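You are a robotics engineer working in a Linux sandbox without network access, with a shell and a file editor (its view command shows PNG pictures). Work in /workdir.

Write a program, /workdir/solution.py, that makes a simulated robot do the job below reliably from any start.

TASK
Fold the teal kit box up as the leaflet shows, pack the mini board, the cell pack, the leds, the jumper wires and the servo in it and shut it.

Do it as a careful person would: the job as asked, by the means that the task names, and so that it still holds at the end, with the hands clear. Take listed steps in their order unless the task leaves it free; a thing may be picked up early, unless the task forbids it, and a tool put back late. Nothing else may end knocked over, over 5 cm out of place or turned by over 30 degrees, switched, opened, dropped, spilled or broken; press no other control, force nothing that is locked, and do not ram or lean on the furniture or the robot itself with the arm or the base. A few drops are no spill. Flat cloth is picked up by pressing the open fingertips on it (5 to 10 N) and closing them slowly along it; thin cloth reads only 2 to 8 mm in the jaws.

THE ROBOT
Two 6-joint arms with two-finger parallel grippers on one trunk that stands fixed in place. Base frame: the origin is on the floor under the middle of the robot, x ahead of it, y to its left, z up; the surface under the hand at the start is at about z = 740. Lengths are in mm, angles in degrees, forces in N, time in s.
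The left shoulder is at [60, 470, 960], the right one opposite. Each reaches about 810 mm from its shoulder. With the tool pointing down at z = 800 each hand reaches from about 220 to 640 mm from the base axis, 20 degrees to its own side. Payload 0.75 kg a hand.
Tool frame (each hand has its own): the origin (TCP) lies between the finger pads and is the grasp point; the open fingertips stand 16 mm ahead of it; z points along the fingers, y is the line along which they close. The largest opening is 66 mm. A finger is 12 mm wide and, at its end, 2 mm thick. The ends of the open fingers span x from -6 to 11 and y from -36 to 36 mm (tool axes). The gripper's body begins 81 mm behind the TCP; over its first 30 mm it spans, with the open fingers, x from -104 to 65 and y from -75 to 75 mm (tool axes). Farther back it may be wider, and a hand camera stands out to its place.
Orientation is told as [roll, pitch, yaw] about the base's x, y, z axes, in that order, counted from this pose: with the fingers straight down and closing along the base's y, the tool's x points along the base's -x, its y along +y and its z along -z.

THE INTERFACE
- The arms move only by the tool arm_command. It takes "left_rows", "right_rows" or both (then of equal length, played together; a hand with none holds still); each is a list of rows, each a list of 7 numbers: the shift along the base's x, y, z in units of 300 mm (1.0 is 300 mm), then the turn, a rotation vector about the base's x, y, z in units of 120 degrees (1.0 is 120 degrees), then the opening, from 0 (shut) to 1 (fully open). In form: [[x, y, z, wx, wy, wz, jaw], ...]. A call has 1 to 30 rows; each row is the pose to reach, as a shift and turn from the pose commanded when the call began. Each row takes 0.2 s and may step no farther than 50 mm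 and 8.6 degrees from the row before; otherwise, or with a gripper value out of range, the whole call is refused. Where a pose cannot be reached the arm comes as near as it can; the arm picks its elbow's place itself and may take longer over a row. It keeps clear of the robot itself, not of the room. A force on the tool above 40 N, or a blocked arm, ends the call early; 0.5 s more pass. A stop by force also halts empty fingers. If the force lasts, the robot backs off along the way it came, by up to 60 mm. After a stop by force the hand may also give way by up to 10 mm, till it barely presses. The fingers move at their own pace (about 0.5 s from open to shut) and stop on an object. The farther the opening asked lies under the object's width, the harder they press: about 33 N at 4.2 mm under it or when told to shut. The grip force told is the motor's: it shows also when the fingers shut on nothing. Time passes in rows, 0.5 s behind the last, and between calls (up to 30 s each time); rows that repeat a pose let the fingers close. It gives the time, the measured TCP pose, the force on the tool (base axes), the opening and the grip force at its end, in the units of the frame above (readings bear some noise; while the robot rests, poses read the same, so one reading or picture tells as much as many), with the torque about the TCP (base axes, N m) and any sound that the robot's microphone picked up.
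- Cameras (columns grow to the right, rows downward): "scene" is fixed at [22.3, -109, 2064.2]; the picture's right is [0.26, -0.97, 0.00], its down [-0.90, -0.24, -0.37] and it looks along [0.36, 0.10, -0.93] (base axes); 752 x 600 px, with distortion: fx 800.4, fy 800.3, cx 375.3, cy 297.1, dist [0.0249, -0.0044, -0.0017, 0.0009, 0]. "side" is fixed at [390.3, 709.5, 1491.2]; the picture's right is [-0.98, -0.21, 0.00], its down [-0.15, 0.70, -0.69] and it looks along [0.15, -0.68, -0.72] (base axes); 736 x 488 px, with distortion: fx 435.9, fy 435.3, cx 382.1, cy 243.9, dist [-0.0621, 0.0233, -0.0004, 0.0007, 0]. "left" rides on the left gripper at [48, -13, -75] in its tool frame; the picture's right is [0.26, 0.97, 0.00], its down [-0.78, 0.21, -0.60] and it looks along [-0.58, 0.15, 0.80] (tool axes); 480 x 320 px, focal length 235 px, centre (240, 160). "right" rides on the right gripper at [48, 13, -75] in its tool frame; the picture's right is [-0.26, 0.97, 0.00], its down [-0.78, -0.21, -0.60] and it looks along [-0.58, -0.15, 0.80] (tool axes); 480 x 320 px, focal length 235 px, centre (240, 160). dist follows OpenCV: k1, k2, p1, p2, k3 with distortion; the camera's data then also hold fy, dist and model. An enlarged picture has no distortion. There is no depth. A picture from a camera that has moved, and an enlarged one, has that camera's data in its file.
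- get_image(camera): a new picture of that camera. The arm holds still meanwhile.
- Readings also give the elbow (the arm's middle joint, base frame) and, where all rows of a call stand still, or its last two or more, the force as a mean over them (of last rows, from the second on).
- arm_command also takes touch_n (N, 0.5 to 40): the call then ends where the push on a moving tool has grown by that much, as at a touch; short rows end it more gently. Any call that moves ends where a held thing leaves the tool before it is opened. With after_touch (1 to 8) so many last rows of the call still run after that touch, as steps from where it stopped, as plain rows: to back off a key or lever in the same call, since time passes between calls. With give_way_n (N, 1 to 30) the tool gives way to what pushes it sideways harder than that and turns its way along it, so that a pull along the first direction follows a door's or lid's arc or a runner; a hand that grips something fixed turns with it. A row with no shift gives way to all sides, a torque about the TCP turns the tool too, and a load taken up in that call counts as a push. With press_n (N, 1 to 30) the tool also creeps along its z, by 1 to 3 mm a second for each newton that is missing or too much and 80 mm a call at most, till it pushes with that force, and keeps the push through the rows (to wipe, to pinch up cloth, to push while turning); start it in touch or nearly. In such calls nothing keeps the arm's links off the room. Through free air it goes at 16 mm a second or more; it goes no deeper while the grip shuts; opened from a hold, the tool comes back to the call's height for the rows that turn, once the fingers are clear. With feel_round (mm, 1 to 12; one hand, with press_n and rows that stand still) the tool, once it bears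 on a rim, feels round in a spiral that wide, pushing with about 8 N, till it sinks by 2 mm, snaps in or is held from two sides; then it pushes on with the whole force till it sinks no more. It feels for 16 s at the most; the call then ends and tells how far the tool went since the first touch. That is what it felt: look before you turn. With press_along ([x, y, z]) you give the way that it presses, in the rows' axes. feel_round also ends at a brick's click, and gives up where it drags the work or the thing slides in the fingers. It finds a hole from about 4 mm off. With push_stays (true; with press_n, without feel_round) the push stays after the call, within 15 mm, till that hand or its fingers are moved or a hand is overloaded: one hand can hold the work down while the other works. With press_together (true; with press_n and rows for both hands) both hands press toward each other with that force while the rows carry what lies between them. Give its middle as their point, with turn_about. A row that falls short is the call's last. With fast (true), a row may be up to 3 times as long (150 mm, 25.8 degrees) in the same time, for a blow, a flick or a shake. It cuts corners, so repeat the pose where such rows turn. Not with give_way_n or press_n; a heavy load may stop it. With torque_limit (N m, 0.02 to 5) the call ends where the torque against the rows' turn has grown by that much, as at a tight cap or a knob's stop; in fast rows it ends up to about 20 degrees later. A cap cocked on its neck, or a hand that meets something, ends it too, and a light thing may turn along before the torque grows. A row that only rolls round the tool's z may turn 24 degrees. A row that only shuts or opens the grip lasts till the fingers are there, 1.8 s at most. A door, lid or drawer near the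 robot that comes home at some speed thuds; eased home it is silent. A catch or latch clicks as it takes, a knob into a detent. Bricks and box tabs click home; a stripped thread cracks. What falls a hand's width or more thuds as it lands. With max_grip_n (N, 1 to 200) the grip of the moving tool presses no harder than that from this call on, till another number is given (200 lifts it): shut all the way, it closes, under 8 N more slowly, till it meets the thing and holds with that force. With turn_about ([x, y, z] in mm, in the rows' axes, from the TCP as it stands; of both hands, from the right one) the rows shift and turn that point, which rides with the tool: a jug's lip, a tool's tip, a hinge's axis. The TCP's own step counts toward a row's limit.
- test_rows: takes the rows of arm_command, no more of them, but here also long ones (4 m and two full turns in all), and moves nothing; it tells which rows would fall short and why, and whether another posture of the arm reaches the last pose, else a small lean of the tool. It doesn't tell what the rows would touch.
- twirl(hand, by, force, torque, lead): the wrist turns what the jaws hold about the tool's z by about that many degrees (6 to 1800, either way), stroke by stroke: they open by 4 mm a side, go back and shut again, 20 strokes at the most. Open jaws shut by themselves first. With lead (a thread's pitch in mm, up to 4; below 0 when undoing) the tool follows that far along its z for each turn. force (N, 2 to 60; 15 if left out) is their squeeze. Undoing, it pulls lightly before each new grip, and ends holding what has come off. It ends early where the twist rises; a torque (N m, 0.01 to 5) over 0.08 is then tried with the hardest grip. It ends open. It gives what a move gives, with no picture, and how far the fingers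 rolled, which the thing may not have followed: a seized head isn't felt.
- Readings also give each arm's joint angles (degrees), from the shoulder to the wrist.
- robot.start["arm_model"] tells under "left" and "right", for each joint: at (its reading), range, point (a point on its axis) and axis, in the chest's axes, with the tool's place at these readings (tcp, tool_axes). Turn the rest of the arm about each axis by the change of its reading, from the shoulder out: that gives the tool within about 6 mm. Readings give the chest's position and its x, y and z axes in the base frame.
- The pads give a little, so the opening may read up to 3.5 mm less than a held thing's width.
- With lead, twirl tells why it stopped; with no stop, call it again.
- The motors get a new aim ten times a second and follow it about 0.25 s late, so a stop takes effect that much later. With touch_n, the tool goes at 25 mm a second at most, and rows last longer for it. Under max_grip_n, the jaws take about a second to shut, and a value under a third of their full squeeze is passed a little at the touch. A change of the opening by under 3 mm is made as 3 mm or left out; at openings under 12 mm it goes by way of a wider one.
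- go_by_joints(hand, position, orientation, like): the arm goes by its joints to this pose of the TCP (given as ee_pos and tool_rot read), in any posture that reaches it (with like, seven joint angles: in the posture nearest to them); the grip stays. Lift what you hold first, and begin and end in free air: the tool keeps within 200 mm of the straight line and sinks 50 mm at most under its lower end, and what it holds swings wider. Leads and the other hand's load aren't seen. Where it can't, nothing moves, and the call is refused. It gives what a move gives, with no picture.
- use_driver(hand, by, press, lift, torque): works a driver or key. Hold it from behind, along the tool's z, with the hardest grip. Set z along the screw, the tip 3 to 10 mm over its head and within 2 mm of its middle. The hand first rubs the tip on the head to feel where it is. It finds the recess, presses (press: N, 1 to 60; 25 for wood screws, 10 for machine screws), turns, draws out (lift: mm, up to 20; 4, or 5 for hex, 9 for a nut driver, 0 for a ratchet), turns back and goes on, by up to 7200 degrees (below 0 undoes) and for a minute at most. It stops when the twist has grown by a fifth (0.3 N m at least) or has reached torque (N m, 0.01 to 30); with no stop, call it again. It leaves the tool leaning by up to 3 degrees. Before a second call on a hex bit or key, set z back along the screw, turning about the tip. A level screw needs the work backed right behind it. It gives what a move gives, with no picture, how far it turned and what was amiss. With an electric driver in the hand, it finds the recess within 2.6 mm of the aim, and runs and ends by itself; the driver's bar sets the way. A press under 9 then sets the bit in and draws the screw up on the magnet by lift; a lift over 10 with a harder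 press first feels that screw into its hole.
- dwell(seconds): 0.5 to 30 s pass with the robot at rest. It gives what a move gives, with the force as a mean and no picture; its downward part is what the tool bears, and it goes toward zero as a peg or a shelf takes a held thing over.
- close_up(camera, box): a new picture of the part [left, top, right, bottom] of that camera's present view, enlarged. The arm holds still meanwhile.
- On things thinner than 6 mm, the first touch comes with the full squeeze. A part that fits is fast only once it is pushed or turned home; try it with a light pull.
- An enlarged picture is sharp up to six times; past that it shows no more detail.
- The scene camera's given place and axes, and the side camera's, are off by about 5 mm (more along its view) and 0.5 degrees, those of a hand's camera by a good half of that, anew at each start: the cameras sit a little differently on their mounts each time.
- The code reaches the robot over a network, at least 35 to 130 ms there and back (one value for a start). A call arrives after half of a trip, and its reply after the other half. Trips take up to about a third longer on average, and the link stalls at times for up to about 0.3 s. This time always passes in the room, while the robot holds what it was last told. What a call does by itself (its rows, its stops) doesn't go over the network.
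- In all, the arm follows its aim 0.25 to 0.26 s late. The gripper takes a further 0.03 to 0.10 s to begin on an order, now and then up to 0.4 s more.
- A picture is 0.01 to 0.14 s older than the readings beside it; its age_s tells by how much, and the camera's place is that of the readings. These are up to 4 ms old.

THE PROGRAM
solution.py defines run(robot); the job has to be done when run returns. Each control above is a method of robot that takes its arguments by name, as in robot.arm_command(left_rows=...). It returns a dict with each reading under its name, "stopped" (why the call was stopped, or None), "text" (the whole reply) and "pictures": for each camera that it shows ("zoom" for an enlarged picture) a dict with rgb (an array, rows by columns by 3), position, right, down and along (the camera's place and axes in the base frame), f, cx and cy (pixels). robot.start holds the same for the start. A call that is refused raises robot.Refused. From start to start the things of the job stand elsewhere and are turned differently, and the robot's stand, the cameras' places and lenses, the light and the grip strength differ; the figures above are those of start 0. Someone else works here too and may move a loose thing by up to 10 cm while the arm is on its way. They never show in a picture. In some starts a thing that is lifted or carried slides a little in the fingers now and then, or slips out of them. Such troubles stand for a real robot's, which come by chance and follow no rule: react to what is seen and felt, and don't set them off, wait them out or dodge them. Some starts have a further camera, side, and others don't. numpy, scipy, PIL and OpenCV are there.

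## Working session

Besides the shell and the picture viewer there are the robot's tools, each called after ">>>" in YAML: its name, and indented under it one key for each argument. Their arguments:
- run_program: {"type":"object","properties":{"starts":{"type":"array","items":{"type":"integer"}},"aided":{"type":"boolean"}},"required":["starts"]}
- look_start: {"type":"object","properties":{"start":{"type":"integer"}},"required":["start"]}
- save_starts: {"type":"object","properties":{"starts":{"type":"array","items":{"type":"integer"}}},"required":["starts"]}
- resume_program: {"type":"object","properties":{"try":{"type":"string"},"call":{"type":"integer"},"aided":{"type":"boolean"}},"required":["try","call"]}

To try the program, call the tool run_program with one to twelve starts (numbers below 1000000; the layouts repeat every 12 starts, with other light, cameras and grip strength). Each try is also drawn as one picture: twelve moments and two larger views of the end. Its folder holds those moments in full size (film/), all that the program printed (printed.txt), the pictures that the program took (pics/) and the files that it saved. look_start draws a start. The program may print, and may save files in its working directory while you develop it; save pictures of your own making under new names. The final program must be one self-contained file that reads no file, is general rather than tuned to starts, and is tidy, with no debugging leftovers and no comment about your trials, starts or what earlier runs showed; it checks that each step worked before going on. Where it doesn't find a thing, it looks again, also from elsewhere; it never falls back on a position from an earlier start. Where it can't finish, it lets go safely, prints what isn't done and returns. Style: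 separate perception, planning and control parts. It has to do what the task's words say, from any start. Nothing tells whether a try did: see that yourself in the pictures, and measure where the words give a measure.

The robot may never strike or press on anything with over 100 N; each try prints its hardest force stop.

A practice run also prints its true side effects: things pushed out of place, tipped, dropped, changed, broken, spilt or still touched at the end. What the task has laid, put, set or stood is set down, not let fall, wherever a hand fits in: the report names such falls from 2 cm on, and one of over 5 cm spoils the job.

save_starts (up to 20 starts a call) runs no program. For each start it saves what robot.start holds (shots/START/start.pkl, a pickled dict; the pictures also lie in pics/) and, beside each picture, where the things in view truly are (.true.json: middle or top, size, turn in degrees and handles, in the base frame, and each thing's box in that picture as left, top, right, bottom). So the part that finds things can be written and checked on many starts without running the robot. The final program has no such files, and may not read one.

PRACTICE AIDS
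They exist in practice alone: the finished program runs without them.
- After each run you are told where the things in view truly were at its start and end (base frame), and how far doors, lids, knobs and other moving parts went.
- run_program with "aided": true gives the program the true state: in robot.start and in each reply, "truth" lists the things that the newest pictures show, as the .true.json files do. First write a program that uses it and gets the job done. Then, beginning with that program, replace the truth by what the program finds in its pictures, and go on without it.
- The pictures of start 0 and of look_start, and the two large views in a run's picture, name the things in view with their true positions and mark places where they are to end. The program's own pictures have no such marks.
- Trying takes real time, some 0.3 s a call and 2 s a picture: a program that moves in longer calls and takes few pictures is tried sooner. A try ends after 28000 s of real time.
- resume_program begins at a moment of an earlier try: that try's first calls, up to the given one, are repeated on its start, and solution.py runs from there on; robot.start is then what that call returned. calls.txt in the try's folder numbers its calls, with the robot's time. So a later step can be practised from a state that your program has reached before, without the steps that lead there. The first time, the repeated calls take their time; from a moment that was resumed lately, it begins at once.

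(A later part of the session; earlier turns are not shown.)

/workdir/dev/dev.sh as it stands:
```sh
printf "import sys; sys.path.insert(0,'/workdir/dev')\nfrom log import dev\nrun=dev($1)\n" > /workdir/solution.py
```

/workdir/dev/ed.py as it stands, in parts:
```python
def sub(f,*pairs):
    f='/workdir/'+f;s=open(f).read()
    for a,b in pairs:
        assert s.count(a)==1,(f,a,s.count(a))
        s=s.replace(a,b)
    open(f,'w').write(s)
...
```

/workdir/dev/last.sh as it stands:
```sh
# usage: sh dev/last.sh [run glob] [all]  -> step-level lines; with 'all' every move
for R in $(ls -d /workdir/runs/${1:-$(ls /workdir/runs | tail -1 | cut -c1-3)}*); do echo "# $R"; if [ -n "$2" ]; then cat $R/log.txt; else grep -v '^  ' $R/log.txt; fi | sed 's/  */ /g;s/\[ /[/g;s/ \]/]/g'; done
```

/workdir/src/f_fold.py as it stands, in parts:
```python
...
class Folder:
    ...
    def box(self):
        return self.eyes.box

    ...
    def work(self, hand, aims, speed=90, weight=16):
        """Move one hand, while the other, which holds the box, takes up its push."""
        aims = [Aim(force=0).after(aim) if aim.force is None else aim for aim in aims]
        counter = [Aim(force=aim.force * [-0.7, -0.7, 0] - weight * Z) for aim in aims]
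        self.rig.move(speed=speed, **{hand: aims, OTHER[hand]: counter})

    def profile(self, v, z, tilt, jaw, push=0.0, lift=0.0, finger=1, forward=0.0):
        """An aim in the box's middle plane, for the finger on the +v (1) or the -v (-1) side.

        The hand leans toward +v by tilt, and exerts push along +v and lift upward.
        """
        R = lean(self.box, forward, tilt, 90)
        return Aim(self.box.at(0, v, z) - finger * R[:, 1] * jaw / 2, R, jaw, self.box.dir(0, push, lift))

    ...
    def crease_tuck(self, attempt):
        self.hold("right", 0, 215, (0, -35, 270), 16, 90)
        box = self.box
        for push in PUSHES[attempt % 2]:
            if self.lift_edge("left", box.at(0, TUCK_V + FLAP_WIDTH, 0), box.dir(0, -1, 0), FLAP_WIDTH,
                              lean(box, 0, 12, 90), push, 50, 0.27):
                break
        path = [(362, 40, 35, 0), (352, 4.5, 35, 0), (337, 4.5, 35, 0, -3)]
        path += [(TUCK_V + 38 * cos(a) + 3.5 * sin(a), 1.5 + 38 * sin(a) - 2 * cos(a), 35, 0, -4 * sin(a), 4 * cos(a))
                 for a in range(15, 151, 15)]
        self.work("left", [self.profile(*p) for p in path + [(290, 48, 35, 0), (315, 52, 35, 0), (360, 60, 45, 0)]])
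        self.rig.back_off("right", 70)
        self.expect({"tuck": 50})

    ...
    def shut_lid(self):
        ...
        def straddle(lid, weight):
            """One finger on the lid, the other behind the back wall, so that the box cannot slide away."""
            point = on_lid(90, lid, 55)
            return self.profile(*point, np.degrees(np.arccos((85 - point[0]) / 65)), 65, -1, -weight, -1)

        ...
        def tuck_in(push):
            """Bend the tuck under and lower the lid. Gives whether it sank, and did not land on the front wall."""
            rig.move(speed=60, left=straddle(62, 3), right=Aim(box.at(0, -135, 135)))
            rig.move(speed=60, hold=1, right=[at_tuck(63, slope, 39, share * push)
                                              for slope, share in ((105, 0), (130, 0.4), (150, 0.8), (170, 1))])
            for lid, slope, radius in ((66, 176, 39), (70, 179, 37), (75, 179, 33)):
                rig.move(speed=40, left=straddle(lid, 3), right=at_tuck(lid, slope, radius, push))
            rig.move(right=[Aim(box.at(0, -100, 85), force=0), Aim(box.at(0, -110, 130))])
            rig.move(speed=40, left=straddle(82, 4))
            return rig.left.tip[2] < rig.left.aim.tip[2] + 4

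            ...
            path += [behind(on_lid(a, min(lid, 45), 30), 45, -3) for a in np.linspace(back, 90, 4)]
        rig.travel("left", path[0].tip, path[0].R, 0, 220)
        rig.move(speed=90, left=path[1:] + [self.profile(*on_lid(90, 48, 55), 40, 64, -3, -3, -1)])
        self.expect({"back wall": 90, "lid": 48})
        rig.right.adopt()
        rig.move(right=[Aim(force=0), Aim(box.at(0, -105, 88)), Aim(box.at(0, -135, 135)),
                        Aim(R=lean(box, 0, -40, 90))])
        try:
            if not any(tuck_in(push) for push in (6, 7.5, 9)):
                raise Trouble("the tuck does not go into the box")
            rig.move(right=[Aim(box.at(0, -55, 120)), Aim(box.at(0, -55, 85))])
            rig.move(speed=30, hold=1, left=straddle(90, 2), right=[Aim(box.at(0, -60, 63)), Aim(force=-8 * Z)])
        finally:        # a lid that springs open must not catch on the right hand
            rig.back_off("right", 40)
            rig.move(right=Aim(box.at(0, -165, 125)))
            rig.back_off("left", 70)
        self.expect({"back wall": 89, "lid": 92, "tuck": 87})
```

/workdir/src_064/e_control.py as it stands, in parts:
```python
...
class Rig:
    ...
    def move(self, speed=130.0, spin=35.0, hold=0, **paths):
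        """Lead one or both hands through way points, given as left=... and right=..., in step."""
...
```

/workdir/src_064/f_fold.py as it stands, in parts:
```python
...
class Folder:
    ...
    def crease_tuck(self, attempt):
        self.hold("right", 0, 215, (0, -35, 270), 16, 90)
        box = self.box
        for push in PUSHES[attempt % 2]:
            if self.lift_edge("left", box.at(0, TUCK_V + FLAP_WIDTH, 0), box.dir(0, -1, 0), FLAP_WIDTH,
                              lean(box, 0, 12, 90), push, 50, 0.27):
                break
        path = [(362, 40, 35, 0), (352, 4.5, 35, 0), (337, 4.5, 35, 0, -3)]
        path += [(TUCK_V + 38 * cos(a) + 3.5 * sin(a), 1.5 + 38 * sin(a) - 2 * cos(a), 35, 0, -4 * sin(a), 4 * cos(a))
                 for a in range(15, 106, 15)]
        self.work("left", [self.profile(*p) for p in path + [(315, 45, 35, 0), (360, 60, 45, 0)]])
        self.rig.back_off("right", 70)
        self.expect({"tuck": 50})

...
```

```bash
cd /workdir && sh dev/last.sh "" all | awk '/== .*pack/{f=1} /== .*shut/{f=0} !f' | grep -v -E 'take:|press:' | cut -c1-170
```

```text
# /workdir/runs/068_start300
== 474 put the servo aside (sim 710 real 5)
 475 hover:32 R 84,-114,97 e -5,-2,-6 F -5,-3,0 | box(401,-125,1 y1 t0) ffe=90 WT=89 FW=90 IW=90 FAR=89 nfe=90 fbe=87 NW=89 nbe=87 
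 hand sees servo [-2.6 0.1] -1 [44. 36. 18.]
 477 carry:71 R 85,-127,3 e -1,-0,-2 F 1,1,3 | 
 478 carry:72 R 87,-127,5 e -0,-0,-2 F -6,-2,3 | 
 479 carry:73 R 87,-126,5 e -1,0,-2 F -3,-0,-1 w42.8 | 
 480 carry:76 R 100,-143,80 e -1,-0,-3 F -6,-3,-0 w42.8 | 
 481 set_down:90 R 99,-144,15 e -2,-2,-2 F -1,-0,2 w42.8 | 
 482 set_down:93 R 102,-143,5 e -1,-1,-0 F -6,-3,3 w42.8 | 
 483 set_down:94 R 102,-143,5 e -0,-1,-0 F -5,-2,1 | 
 484 set_down:95 R 100,-143,63 e -1,-0,-4 F -0,-0,-4 | 
 487 look [404.9 -130.5] 0.8 q0.96 err [-1.5 0.6 0.4] 
== 489 crease the tuck (sim 733 real 15)
 492 look [405.1 -130.2] 0.9 q0.98 err [-1.3 0.8 0.5] 
 495 look [405.2 -129.7] 0.8 q0.97 err [-1.3 0.3 0.4] 
 496 lift_edge:111 L -1,319,16 e -1,2,-1 F 1,-1,2 | 
 497 lift_edge:112 L -2,319,9 e -2,2,2 F -5,4,18 | 
 498 lift_edge:118 L 1,312,9 e 1,2,2 F -5,7,5 | 
 499 lift_edge:120 L 1,310,9 e -1,-1,-0 F -5,14,6 R -0,216,4 e -0,1,1 F -4,-15,27 | 
 500 lift_edge:125 L 2,292,49 e 1,-1,2 F -2,11,4 | TK=52 
 501 lift_edge:128 L -0,315,39 e -0,-0,-2 F 4,-4,-3 R -1,216,4 e -1,2,1 F -6,-10,23 | TK=22 
 502 crease_tuck:354 L 0,361,57 e 0,1,-3 F 0,-1,1 | TK=73 
 503 crease_tuck:355 R -1,177,56 e -0,1,-5 F 7,7,-3 | box(402,-123,1 y1 t0) 
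508 look [405.7 -129.] 0.8 q0.96 err [-1.7 0.1 0.4] TK=73
== 510 fold the back wall (sim 769 real 33)
 512 look [405.7 -129.] 0.8 q0.97 err [-1.7 0. 0.4] 
 515 look [406.6 -127.8] 0.8 q0.96 err [-1.8 0.3 0.4] 
 516 fold_back_wall:365 L 2,337,75 e 2,1,-2 F -2,1,3 | 
 517 fold_back_wall:371 L -2,268,81 e 0,0,0 F 2,-2,2 | TK=91 STOP:stopped in row 22 (left hand): the force on the tool passed 
!! fold the back wall: stopped in row 22 (left hand): the force on the tool passed its limit at 42 N (the readings are from after the stop); the commanded pose is now the
 518 let_go:111 L -2,338,110 e -1,9,-6 F 4,-1,-4 | TK=69 
 519 let_go:111 R -6,-31,65 e -3,-1,-5 F 5,3,-4 | 
524 look [406.5 -127.6] 0.8 q0.89 err [-1.9 0.5 0.5] BW=1 LID=-1
== 526 fold the back wall (sim 796 real 47)
 528 look [406.5 -127.5] 0.9 q0.90 err [-1.9 0.6 0.5] 
 531 look [407. -126.2] 0.9 q0.96 err [-1.4 0.8 0.5] 
 532 fold_back_wall:365 L -1,337,75 e -1,1,-2 F -3,1,2 | 
 533 fold_back_wall:371 L -1,266,81 e 0,0,0 F 2,-2,4 | TK=92 STOP:stopped in row 22 (left hand): the force on the tool passed 
!! fold the back wall: stopped in row 22 (left hand): the force on the tool passed its limit at 40 N (the readings are from after the stop); the commanded pose is now the
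 534 let_go:111 L -2,334,110 e -1,8,-6 F 4,-1,-4 | TK=70 
 535 let_go:111 R -2,-30,65 e -1,0,-4 F 5,4,-3 | 
540 look [407. -126.6] 0.8 q0.98 err [-1.5 0.5 0.5] BW=2(-0) LID=-2(-0)
== 542 move the box for the lid (sim 824 real 61)
 543 tow:92 R -8,-80,91 e -3,-2,-3 F 1,-2,2 | 
 544 look [407. -126.6] 0.8 q0.97 err [-1.5 0.5 0.5] 
 545 tow:95 R -3,-79,46 e -3,-1,2 F -4,-1,16 w8.5 | 
 546 tow:96 R -4,-83,46 e 1,5,2 F 5,5,3 w8.5 | box(404,-125,1 y0 t1) 
 547 tow:98 R -1,-78,45 e -1,-0,1 F 0,1,0 | 
 548 tow:99 R -6,-79,91 e -0,-1,-3 F -1,-0,-3 | 
 551 look [407.8 -131.1] -0.2 q0.96 err [-1.6 0. 0.5] 
== 553 fold the back wall (sim 839 real 69)
 555 look [407.9 -131.1] -0.1 q0.97 err [-1.5 0. 0.5] 
 558 look [408.8 -129.6] -0.1 q0.96 err [-1.6 0.5 0.5] 
 559 fold_back_wall:365 L -1,336,74 e -1,0,-3 F -4,1,2 | 
 560 fold_back_wall:371 L -2,269,80 e 0,0,0 F 0,-1,3 | TK=88 STOP:stopped in row 22 (left hand): the force on the tool passed 
!! fold the back wall: stopped in row 22 (left hand): the force on the tool passed its limit at 44 N (the readings are from after the stop); the commanded pose is now the
 561 let_go:111 L -0,337,111 e 1,7,-6 F 4,-1,-4 | TK=69 
 562 let_go:111 R -3,-30,65 e -0,-0,-4 F 5,4,-3 | 
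567 look [408.8 -129.5] -0.1 q0.95 err [-1.6 0.6 0.5] BW=2(-0) LID=-3(-0)
== 569 move the box for the lid (sim 866 real 83)
 570 tow:92 R -8,-77,92 e -2,1,-2 F 1,1,1 | 
 571 look [408.8 -129.6] -0.1 q0.95 err [-1.6 0.5 0.5] 
 572 tow:95 R -2,-79,44 e -2,-1,-0 F -1,1,13 w8.5 | IW=92 
 573 tow:96 R -6,-84,43 e -0,1,-1 F 5,4,-0 w8.5 | box(402,-129,1 y0 t0) 
 574 tow:98 R -1,-79,43 e -1,-1,-1 F 4,4,-2 | WT=87 
 575 tow:99 R -6,-79,90 e 0,-0,-3 F -0,-0,-4 | 
 578 look [406.1 -134.7] -0.3 q0.96 err [-1.3 0.4 0.3] 
== 580 fold the back wall (sim 881 real 90)
 582 look [406.1 -134.7] -0.3 q0.95 err [-1.3 0.3 0.3] 
 585 look [406.9 -133.4] -0.3 q0.95 err [-1.5 0.6 0.3] 
 586 fold_back_wall:365 L -2,338,74 e -2,2,-3 F -4,-0,3 | box(403,-127,0 y0 t0) 
 587 fold_back_wall:371 L -1,270,80 e 0,0,0 F 3,-1,-2 | TK=87 STOP:stopped in row 22 (left hand): the force on the tool passed 
!! fold the back wall: stopped in row 22 (left hand): the force on the tool passed its limit at 41 N (the readings are from after the stop); the commanded pose is now the
 588 let_go:109 L -1,274,77 e -0,4,-3 F -5,2,4 | TK=70 
 589 let_go:111 L -0,341,111 e 0,8,-3 F 3,-2,-4 | TK=64 
 590 let_go:111 R -4,-31,66 e -2,-2,-3 F 4,3,-3 | 
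595 look [407. -133.5] -0.3 q0.87 err [-1.4 0.6 0.3] BW=2(-0) LID=-2(-0) TK=70(64)
== 597 fold the back wall (sim 910 real 104)
 599 look [407. -133.5] -0.3 q0.87 err [-1.4 0.6 0.3] TK=70(64)
 602 look [407.5 -132.7] -0.3 q0.86 err [-1.9 0.3 0.3] TK=70(64)
 603 fold_back_wall:365 L -1,337,75 e -1,1,-2 F -3,0,2 | 
 604 fold_back_wall:371 L -3,268,81 e 0,0,0 F 2,-2,-1 | TK=91 STOP:stopped in row 22 (left hand): the force on the tool passed 
!! fold the back wall: stopped in row 22 (left hand): the force on the tool passed its limit at 41 N (the readings are from after the stop); the commanded pose is now the
 605 let_go:111 L -1,334,110 e 1,7,-7 F 3,-2,-2 | TK=71 
 606 let_go:111 R -1,-31,64 e -1,-2,-5 F 5,3,-3 | 
611 look [407.4 -132.8] -0.4 q0.95 err [-2. 0.3 0.3] BW=-1 LID=1
== 613 fold the back wall (sim 938 real 117)
 615 look [407.5 -132.8] -0.3 q0.96 err [-1.9 0.3 0.3] 
 618 look [408.7 -131.] -0.2 q0.94 err [-1.7 0.1 0.4] 
 619 fold_back_wall:365 L -3,336,74 e -3,0,-3 F -3,2,2 | 
 620 fold_back_wall:371 L -3,267,81 e 0,0,0 F 2,-1,2 | TK=91 STOP:stopped in row 22 (left hand): the force on the tool passed 
!! fold the back wall: stopped in row 22 (left hand): the force on the tool passed its limit at 41 N (the readings are from after the stop); the commanded pose is now the
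 621 let_go:111 L -1,334,110 e 1,7,-6 F 3,-1,-4 | TK=73 
 622 let_go:111 R -5,-31,66 e -1,-1,-3 F 4,4,-4 | 
627 look [409. -130.8] -0.4 q0.93 err [-1.4 0.3 0.3] BW=-1 LID=1
== 629 move the box for the lid (sim 966 real 130)
 630 tow:92 R -10,-81,90 e -5,-3,-4 F -1,-1,3 | 
 631 look [409.1 -130.8] -0.3 q0.92 err [-1.3 0.3 0.3] 
 632 tow:95 R -1,-79,42 e -1,-1,-2 F -2,1,13 w8.5 | 
 633 tow:96 R -5,-83,43 e 1,0,-1 F 4,5,-2 w8.5 | box(402,-131,0 y0 t0) 
 634 tow:98 R -1,-80,41 e -1,-2,-3 F 2,3,-2 | 
 635 tow:99 R -7,-80,87 e -1,-1,-3 F -0,-0,-2 | 
 638 look [405.8 -136.7] -0.4 q0.93 err [-1.6 0.3 0.3] 
== 640 fold the back wall (sim 981 real 138)
```

```bash
cd /workdir && cat > /tmp/e.py <<'E'
import sys;sys.path.insert(0,'/workdir/dev')
from ed import sub,between
F='src/f_fold.py'
sub(F,("""                 for a in range(15, 151, 15)]
        self.work("left", [self.profile(*p) for p in path + [(290, 48, 35, 0), (315, 52, 35, 0), (360, 60, 45, 0)]])
""","""                 for a in range(15, 106, 15)]
        self.work("left", [self.profile(*p) for p in path + [(315, 45, 35, 0), (360, 60, 45, 0)]])
"""),
("""            rig.move(speed=60, left=straddle(62, 3), right=Aim(box.at(0, -135, 135)))
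""","""            rig.move(speed=60, left=straddle(62, 3), right=self.profile(-135, 110, -20, 0))
            for p in ((-130, 88, -18, 0), (-100, 82, -18, 0, 1), (-80, 74, -20, 0, 3), (-60, 72, -28, 0, 5), (-42, 73, -40, 0, 6),(-30, 76, -48, 0, 6),
                      (-70, 74, -40, 0), (-125, 82, -40, 0), (-125, 120, -40, 0)):
                rig.move(speed=70, right=self.profile(*p))
"""),("((105, 0), (130, 0.4), (150, 0.8), (170, 1))","((110, 0), (135, 0.15), (155, 0.6), (172, 1))"),
("for push in (6, 7.5, 9)","for push in (5, 6.5, 8)"))
E
python3 /tmp/e.py && sh dev/dev.sh "'064_start300',618"
```

```text
(no output)
```

>>> resume_program:
  try: "064_start300"
  call: 618
  aided: true

```text
start 300: the program ran to its end; ended at 987 s after 38 calls; force stops 0; side effects: none; picture: runs/069_start300/film.png
truly, at the start (base frame, mm): teal kit box middle [443.0, 68.0, 741.0], turned 9.0 degrees; mini board middle [384.0, -216.0, 748.0], turned -107.0 degrees; teal kit box inside top [443.0, 70.0, 743.0], turned 9.0 degrees; cell pack middle [647.0, -316.0, 748.0], turned -90.0 degrees; leds middle [450.0, -325.0, 748.0], turned -126.0 degrees; jumper wires middle [676.0, -205.0, 748.0], turned 17.0 degrees; servo middle [485.0, -204.0, 749.0], turned 90.0 degrees; teal kit box left side middle [324.0, 50.0, 741.0], turned to 0.0 degrees (shut 90.0, open 0.0); teal kit box left back ear middle [308.0, 156.0, 741.0], turned to 0.0 degrees (shut 90.0, open 0.0); teal kit box left front ear middle [340.0, -56.0, 741.0], turned to -0.0 degrees (shut 90.0, open 0.0); teal kit box back wall middle [426.0, 178.0, 741.0], turned to -0.0 degrees (shut 90.0, open 0.0); teal kit box front wall middle [460.0, -41.0, 741.0], turned to -0.0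 degrees (shut 90.0, open 0.0); teal kit box wall top middle [465.0, -73.0, 741.0], turned to -0.0 degrees (shut 90.0, open 0.0); teal kit box left lid wing middle [302.0, 269.0, 741.0], turned to 0.0 degrees (shut 90.0, open 0.0); teal kit box inner wall middle [470.0, -105.0, 741.0], turned to -0.0 degrees (shut 90.0, open 0.0); teal kit box right side middle [562.0, 87.0, 741.0], turned to -0.0 degrees (shut 90.0, open 0.0)
truly, at the end (base frame, mm): teal kit box middle [409.0, -122.0, 741.0], turned 2.0 degrees; mini board middle [370.0, -91.0, 751.0], turned 92.0 degrees; teal kit box inside top [409.0, -120.0, 743.0], turned 2.0 degrees; cell pack middle [456.0, -152.0, 751.0], turned -90.0 degrees; leds middle [410.0, -160.0, 751.0], turned -89.0 degrees; jumper wires middle [423.0, -93.0, 751.0], turned 91.0 degrees; servo middle [368.0, -159.0, 752.0], turned 92.0 degrees; green keycap middle [395.0, 542.0, 746.0], turned -88.0 degrees; purple keycap middle [395.0, 492.0, 746.0], turned -92.0 degrees; white keycap middle [447.0, 543.0, 746.0], turned -96.0 degrees; orange keycap middle [395.0, 443.0, 746.0], turned -87.0 degrees; blue keycap middle [447.0, 493.0, 746.0], turned -94.0 degrees; red keycap middle [447.0, 443.0, 746.0], turned -90.0 degrees; pink keycap middle [499.0, 542.0, 746.0], turned -89.0 degrees; yellow keycap middle [499.0, 493.0, 746.0], turned -83.0 degrees; keypad case middle [495.0, 663.0, 757.0], turned -90.0 degrees
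truly, parts that move: teal kit box left side turns from 90 (shut) to 0 (open) degrees: 0 at the start, 0 to 89.7 on the way, 89.7 at the end; teal kit box left back ear turns from 90 (shut) to 0 (open) degrees: 0 at the start, 0 to 93.3 on the way, 89.5 at the end; teal kit box left front ear turns from 90 (shut) to 0 (open) degrees: -0 at the start, -0 to 90.1 on the way, 89.6 at the end; teal kit box back wall turns from 90 (shut) to 0 (open) degrees: -0 at the start, -0 to 90.5 on the way, 87.9 at the end; teal kit box front wall turns from 90 (shut) to 0 (open) degrees: -0 at the start, -0 to 90 on the way, 89.5 at the end; teal kit box wall top turns from 90 (shut) to 0 (open) degrees: -0 at the start, -0 to 88.8 on the way, 88.6 at the end; teal kit box left lid wing turns from 90 (shut) to 0 (open) degrees: 0 at the start, 0 to 88.4 on the way, 88.4 at the end; teal kit box inner wall turns from 90 (shut) to 0 (open) degrees: -0 at the start, -0 to 90.7 on the way, 90.7 at the end
```

```bash
cd /workdir && sh dev/last.sh "" all | grep -v -E 'press:' | cut -c1-170 | tail -32
```

```text
# /workdir/runs/069_start300
== 622 shut the lid (sim 931 real 3)
 624 look [411. -127.] 0.9 q0.92 err [-0.4 0.1 0.5] 
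 627 look [411.1 -126.9] 0.9 q0.92 err [-0.3 0.1 0.5] 
 628 shut_lid:426 L 1,343,57 e 1,-1,0 F -2,1,3 | TK=47 
 629 shut_lid:427 L 2,64,79 e 2,-3,1 F -2,6,3 | fbe=90 LID=51 BW=90 
 630 shut_lid:430 R 0,-136,133 e 0,-1,-2 F 4,0,-1 | nbe=90 LID=53 fwg=89 nwg=88 
 631 tuck_in:401 L 0,59,65 e 0,-1,-2 F -4,5,4 R -1,-134,108 e -1,1,-2 F -5,-3,1 | LID=68 
 632 tuck_in:404 R 1,-130,87 e 1,0,-1 F -4,-2,2 | 
 633 tuck_in:404 R -1,-105,78 e -1,-5,-4 F -7,-6,0 | TK=54 
 634 tuck_in:404 R 1,-86,69 e 1,-6,-5 F -3,-6,-2 | TK=86 LID=65 
 635 tuck_in:404 R -1,-59,69 e -1,1,-3 F 1,-2,0 | box(408,-123,0 y1 t0) TK=116 
 636 tuck_in:404 R -1,-43,71 e -1,-1,-2 F -1,-6,2 | TK=131 
 637 tuck_in:404 R 1,-35,73 e 1,-5,-3 F 0,-10,2 | box(410,-123,0 y2 t0) TK=139 LID=67 BW=88 
 638 tuck_in:404 R -1,-72,71 e -1,-2,-3 F 5,1,-4 | TK=100 
 639 tuck_in:404 R -1,-126,78 e -1,-1,-4 F 4,1,-3 | TK=72 BW=90 
 640 tuck_in:404 R -1,-126,117 e -1,-1,-3 F -1,0,-4 | 
 641 tuck_in:405 R -1,-61,90 e -1,2,-0 F -4,-6,2 | TK=114 LID=73 BW=87 
 642 tuck_in:408 L 1,60,62 e 1,1,-2 F -4,7,4 R -2,-60,82 e -2,3,-1 F 2,-3,3 | TK=115 LID=76 
 643 tuck_in:408 L 2,59,61 e 2,1,-1 F -5,9,6 R -2,-62,74 e -2,3,-1 F 1,-1,1 | LID=79 
 644 tuck_in:408 L 1,57,60 e 1,0,0 F -3,8,6 R -2,-65,65 e -2,3,-1 F 2,-1,2 | TK=112 LID=81 BW=88 
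 645 tuck_in:409 R -1,-111,130 e -1,-1,-0 F -0,0,-3 | TK=93 LID=85 
 646 tuck_in:410 L 1,57,51 e 1,1,-3 F -4,7,5 | LID=92 
 647 shut_lid:435 R 1,-56,84 e 1,-1,-1 F 2,0,2 | TK=87 
 648 shut_lid:436 L 1,56,49 e 1,-0,2 F -3,6,5 | fbe=93 nbe=93 BW=90 
 649 shut_lid:438 R -2,-91,85 e 1,-3,-2 F 4,1,-4 | 
 650 shut_lid:439 R -1,-167,122 e -1,-2,-3 F 6,0,-2 | 
 651 shut_lid:440 L 2,87,107 e 1,1,-6 F 6,-7,-2 | fbe=90 nbe=90 LID=94 BW=88 
 652 take:100 L 2,87,165 e 1,1,-5 F -0,-1,-4 | 
 654 take:100 R -1,-168,167 e -1,-3,-3 F -0,0,-4 | 
656 look [413.8 -128.4] 1.3 q0.86 err [-0.6 -0.3 -0.1] BW=88 LID=92(94) TK=69(86)
DONE 656 sim 987 real 34 {'WT': 89, 'FW': 90, 'IW': 91, 'ffe': 90, 'nfe': 90, 'FAR': 90, 'NW': 90, 'fbe': 90, 'nbe': 90, 'TK': 86, 'LID': 94, 'BW': 88, 'fwg': 89, 'nwg': 
```

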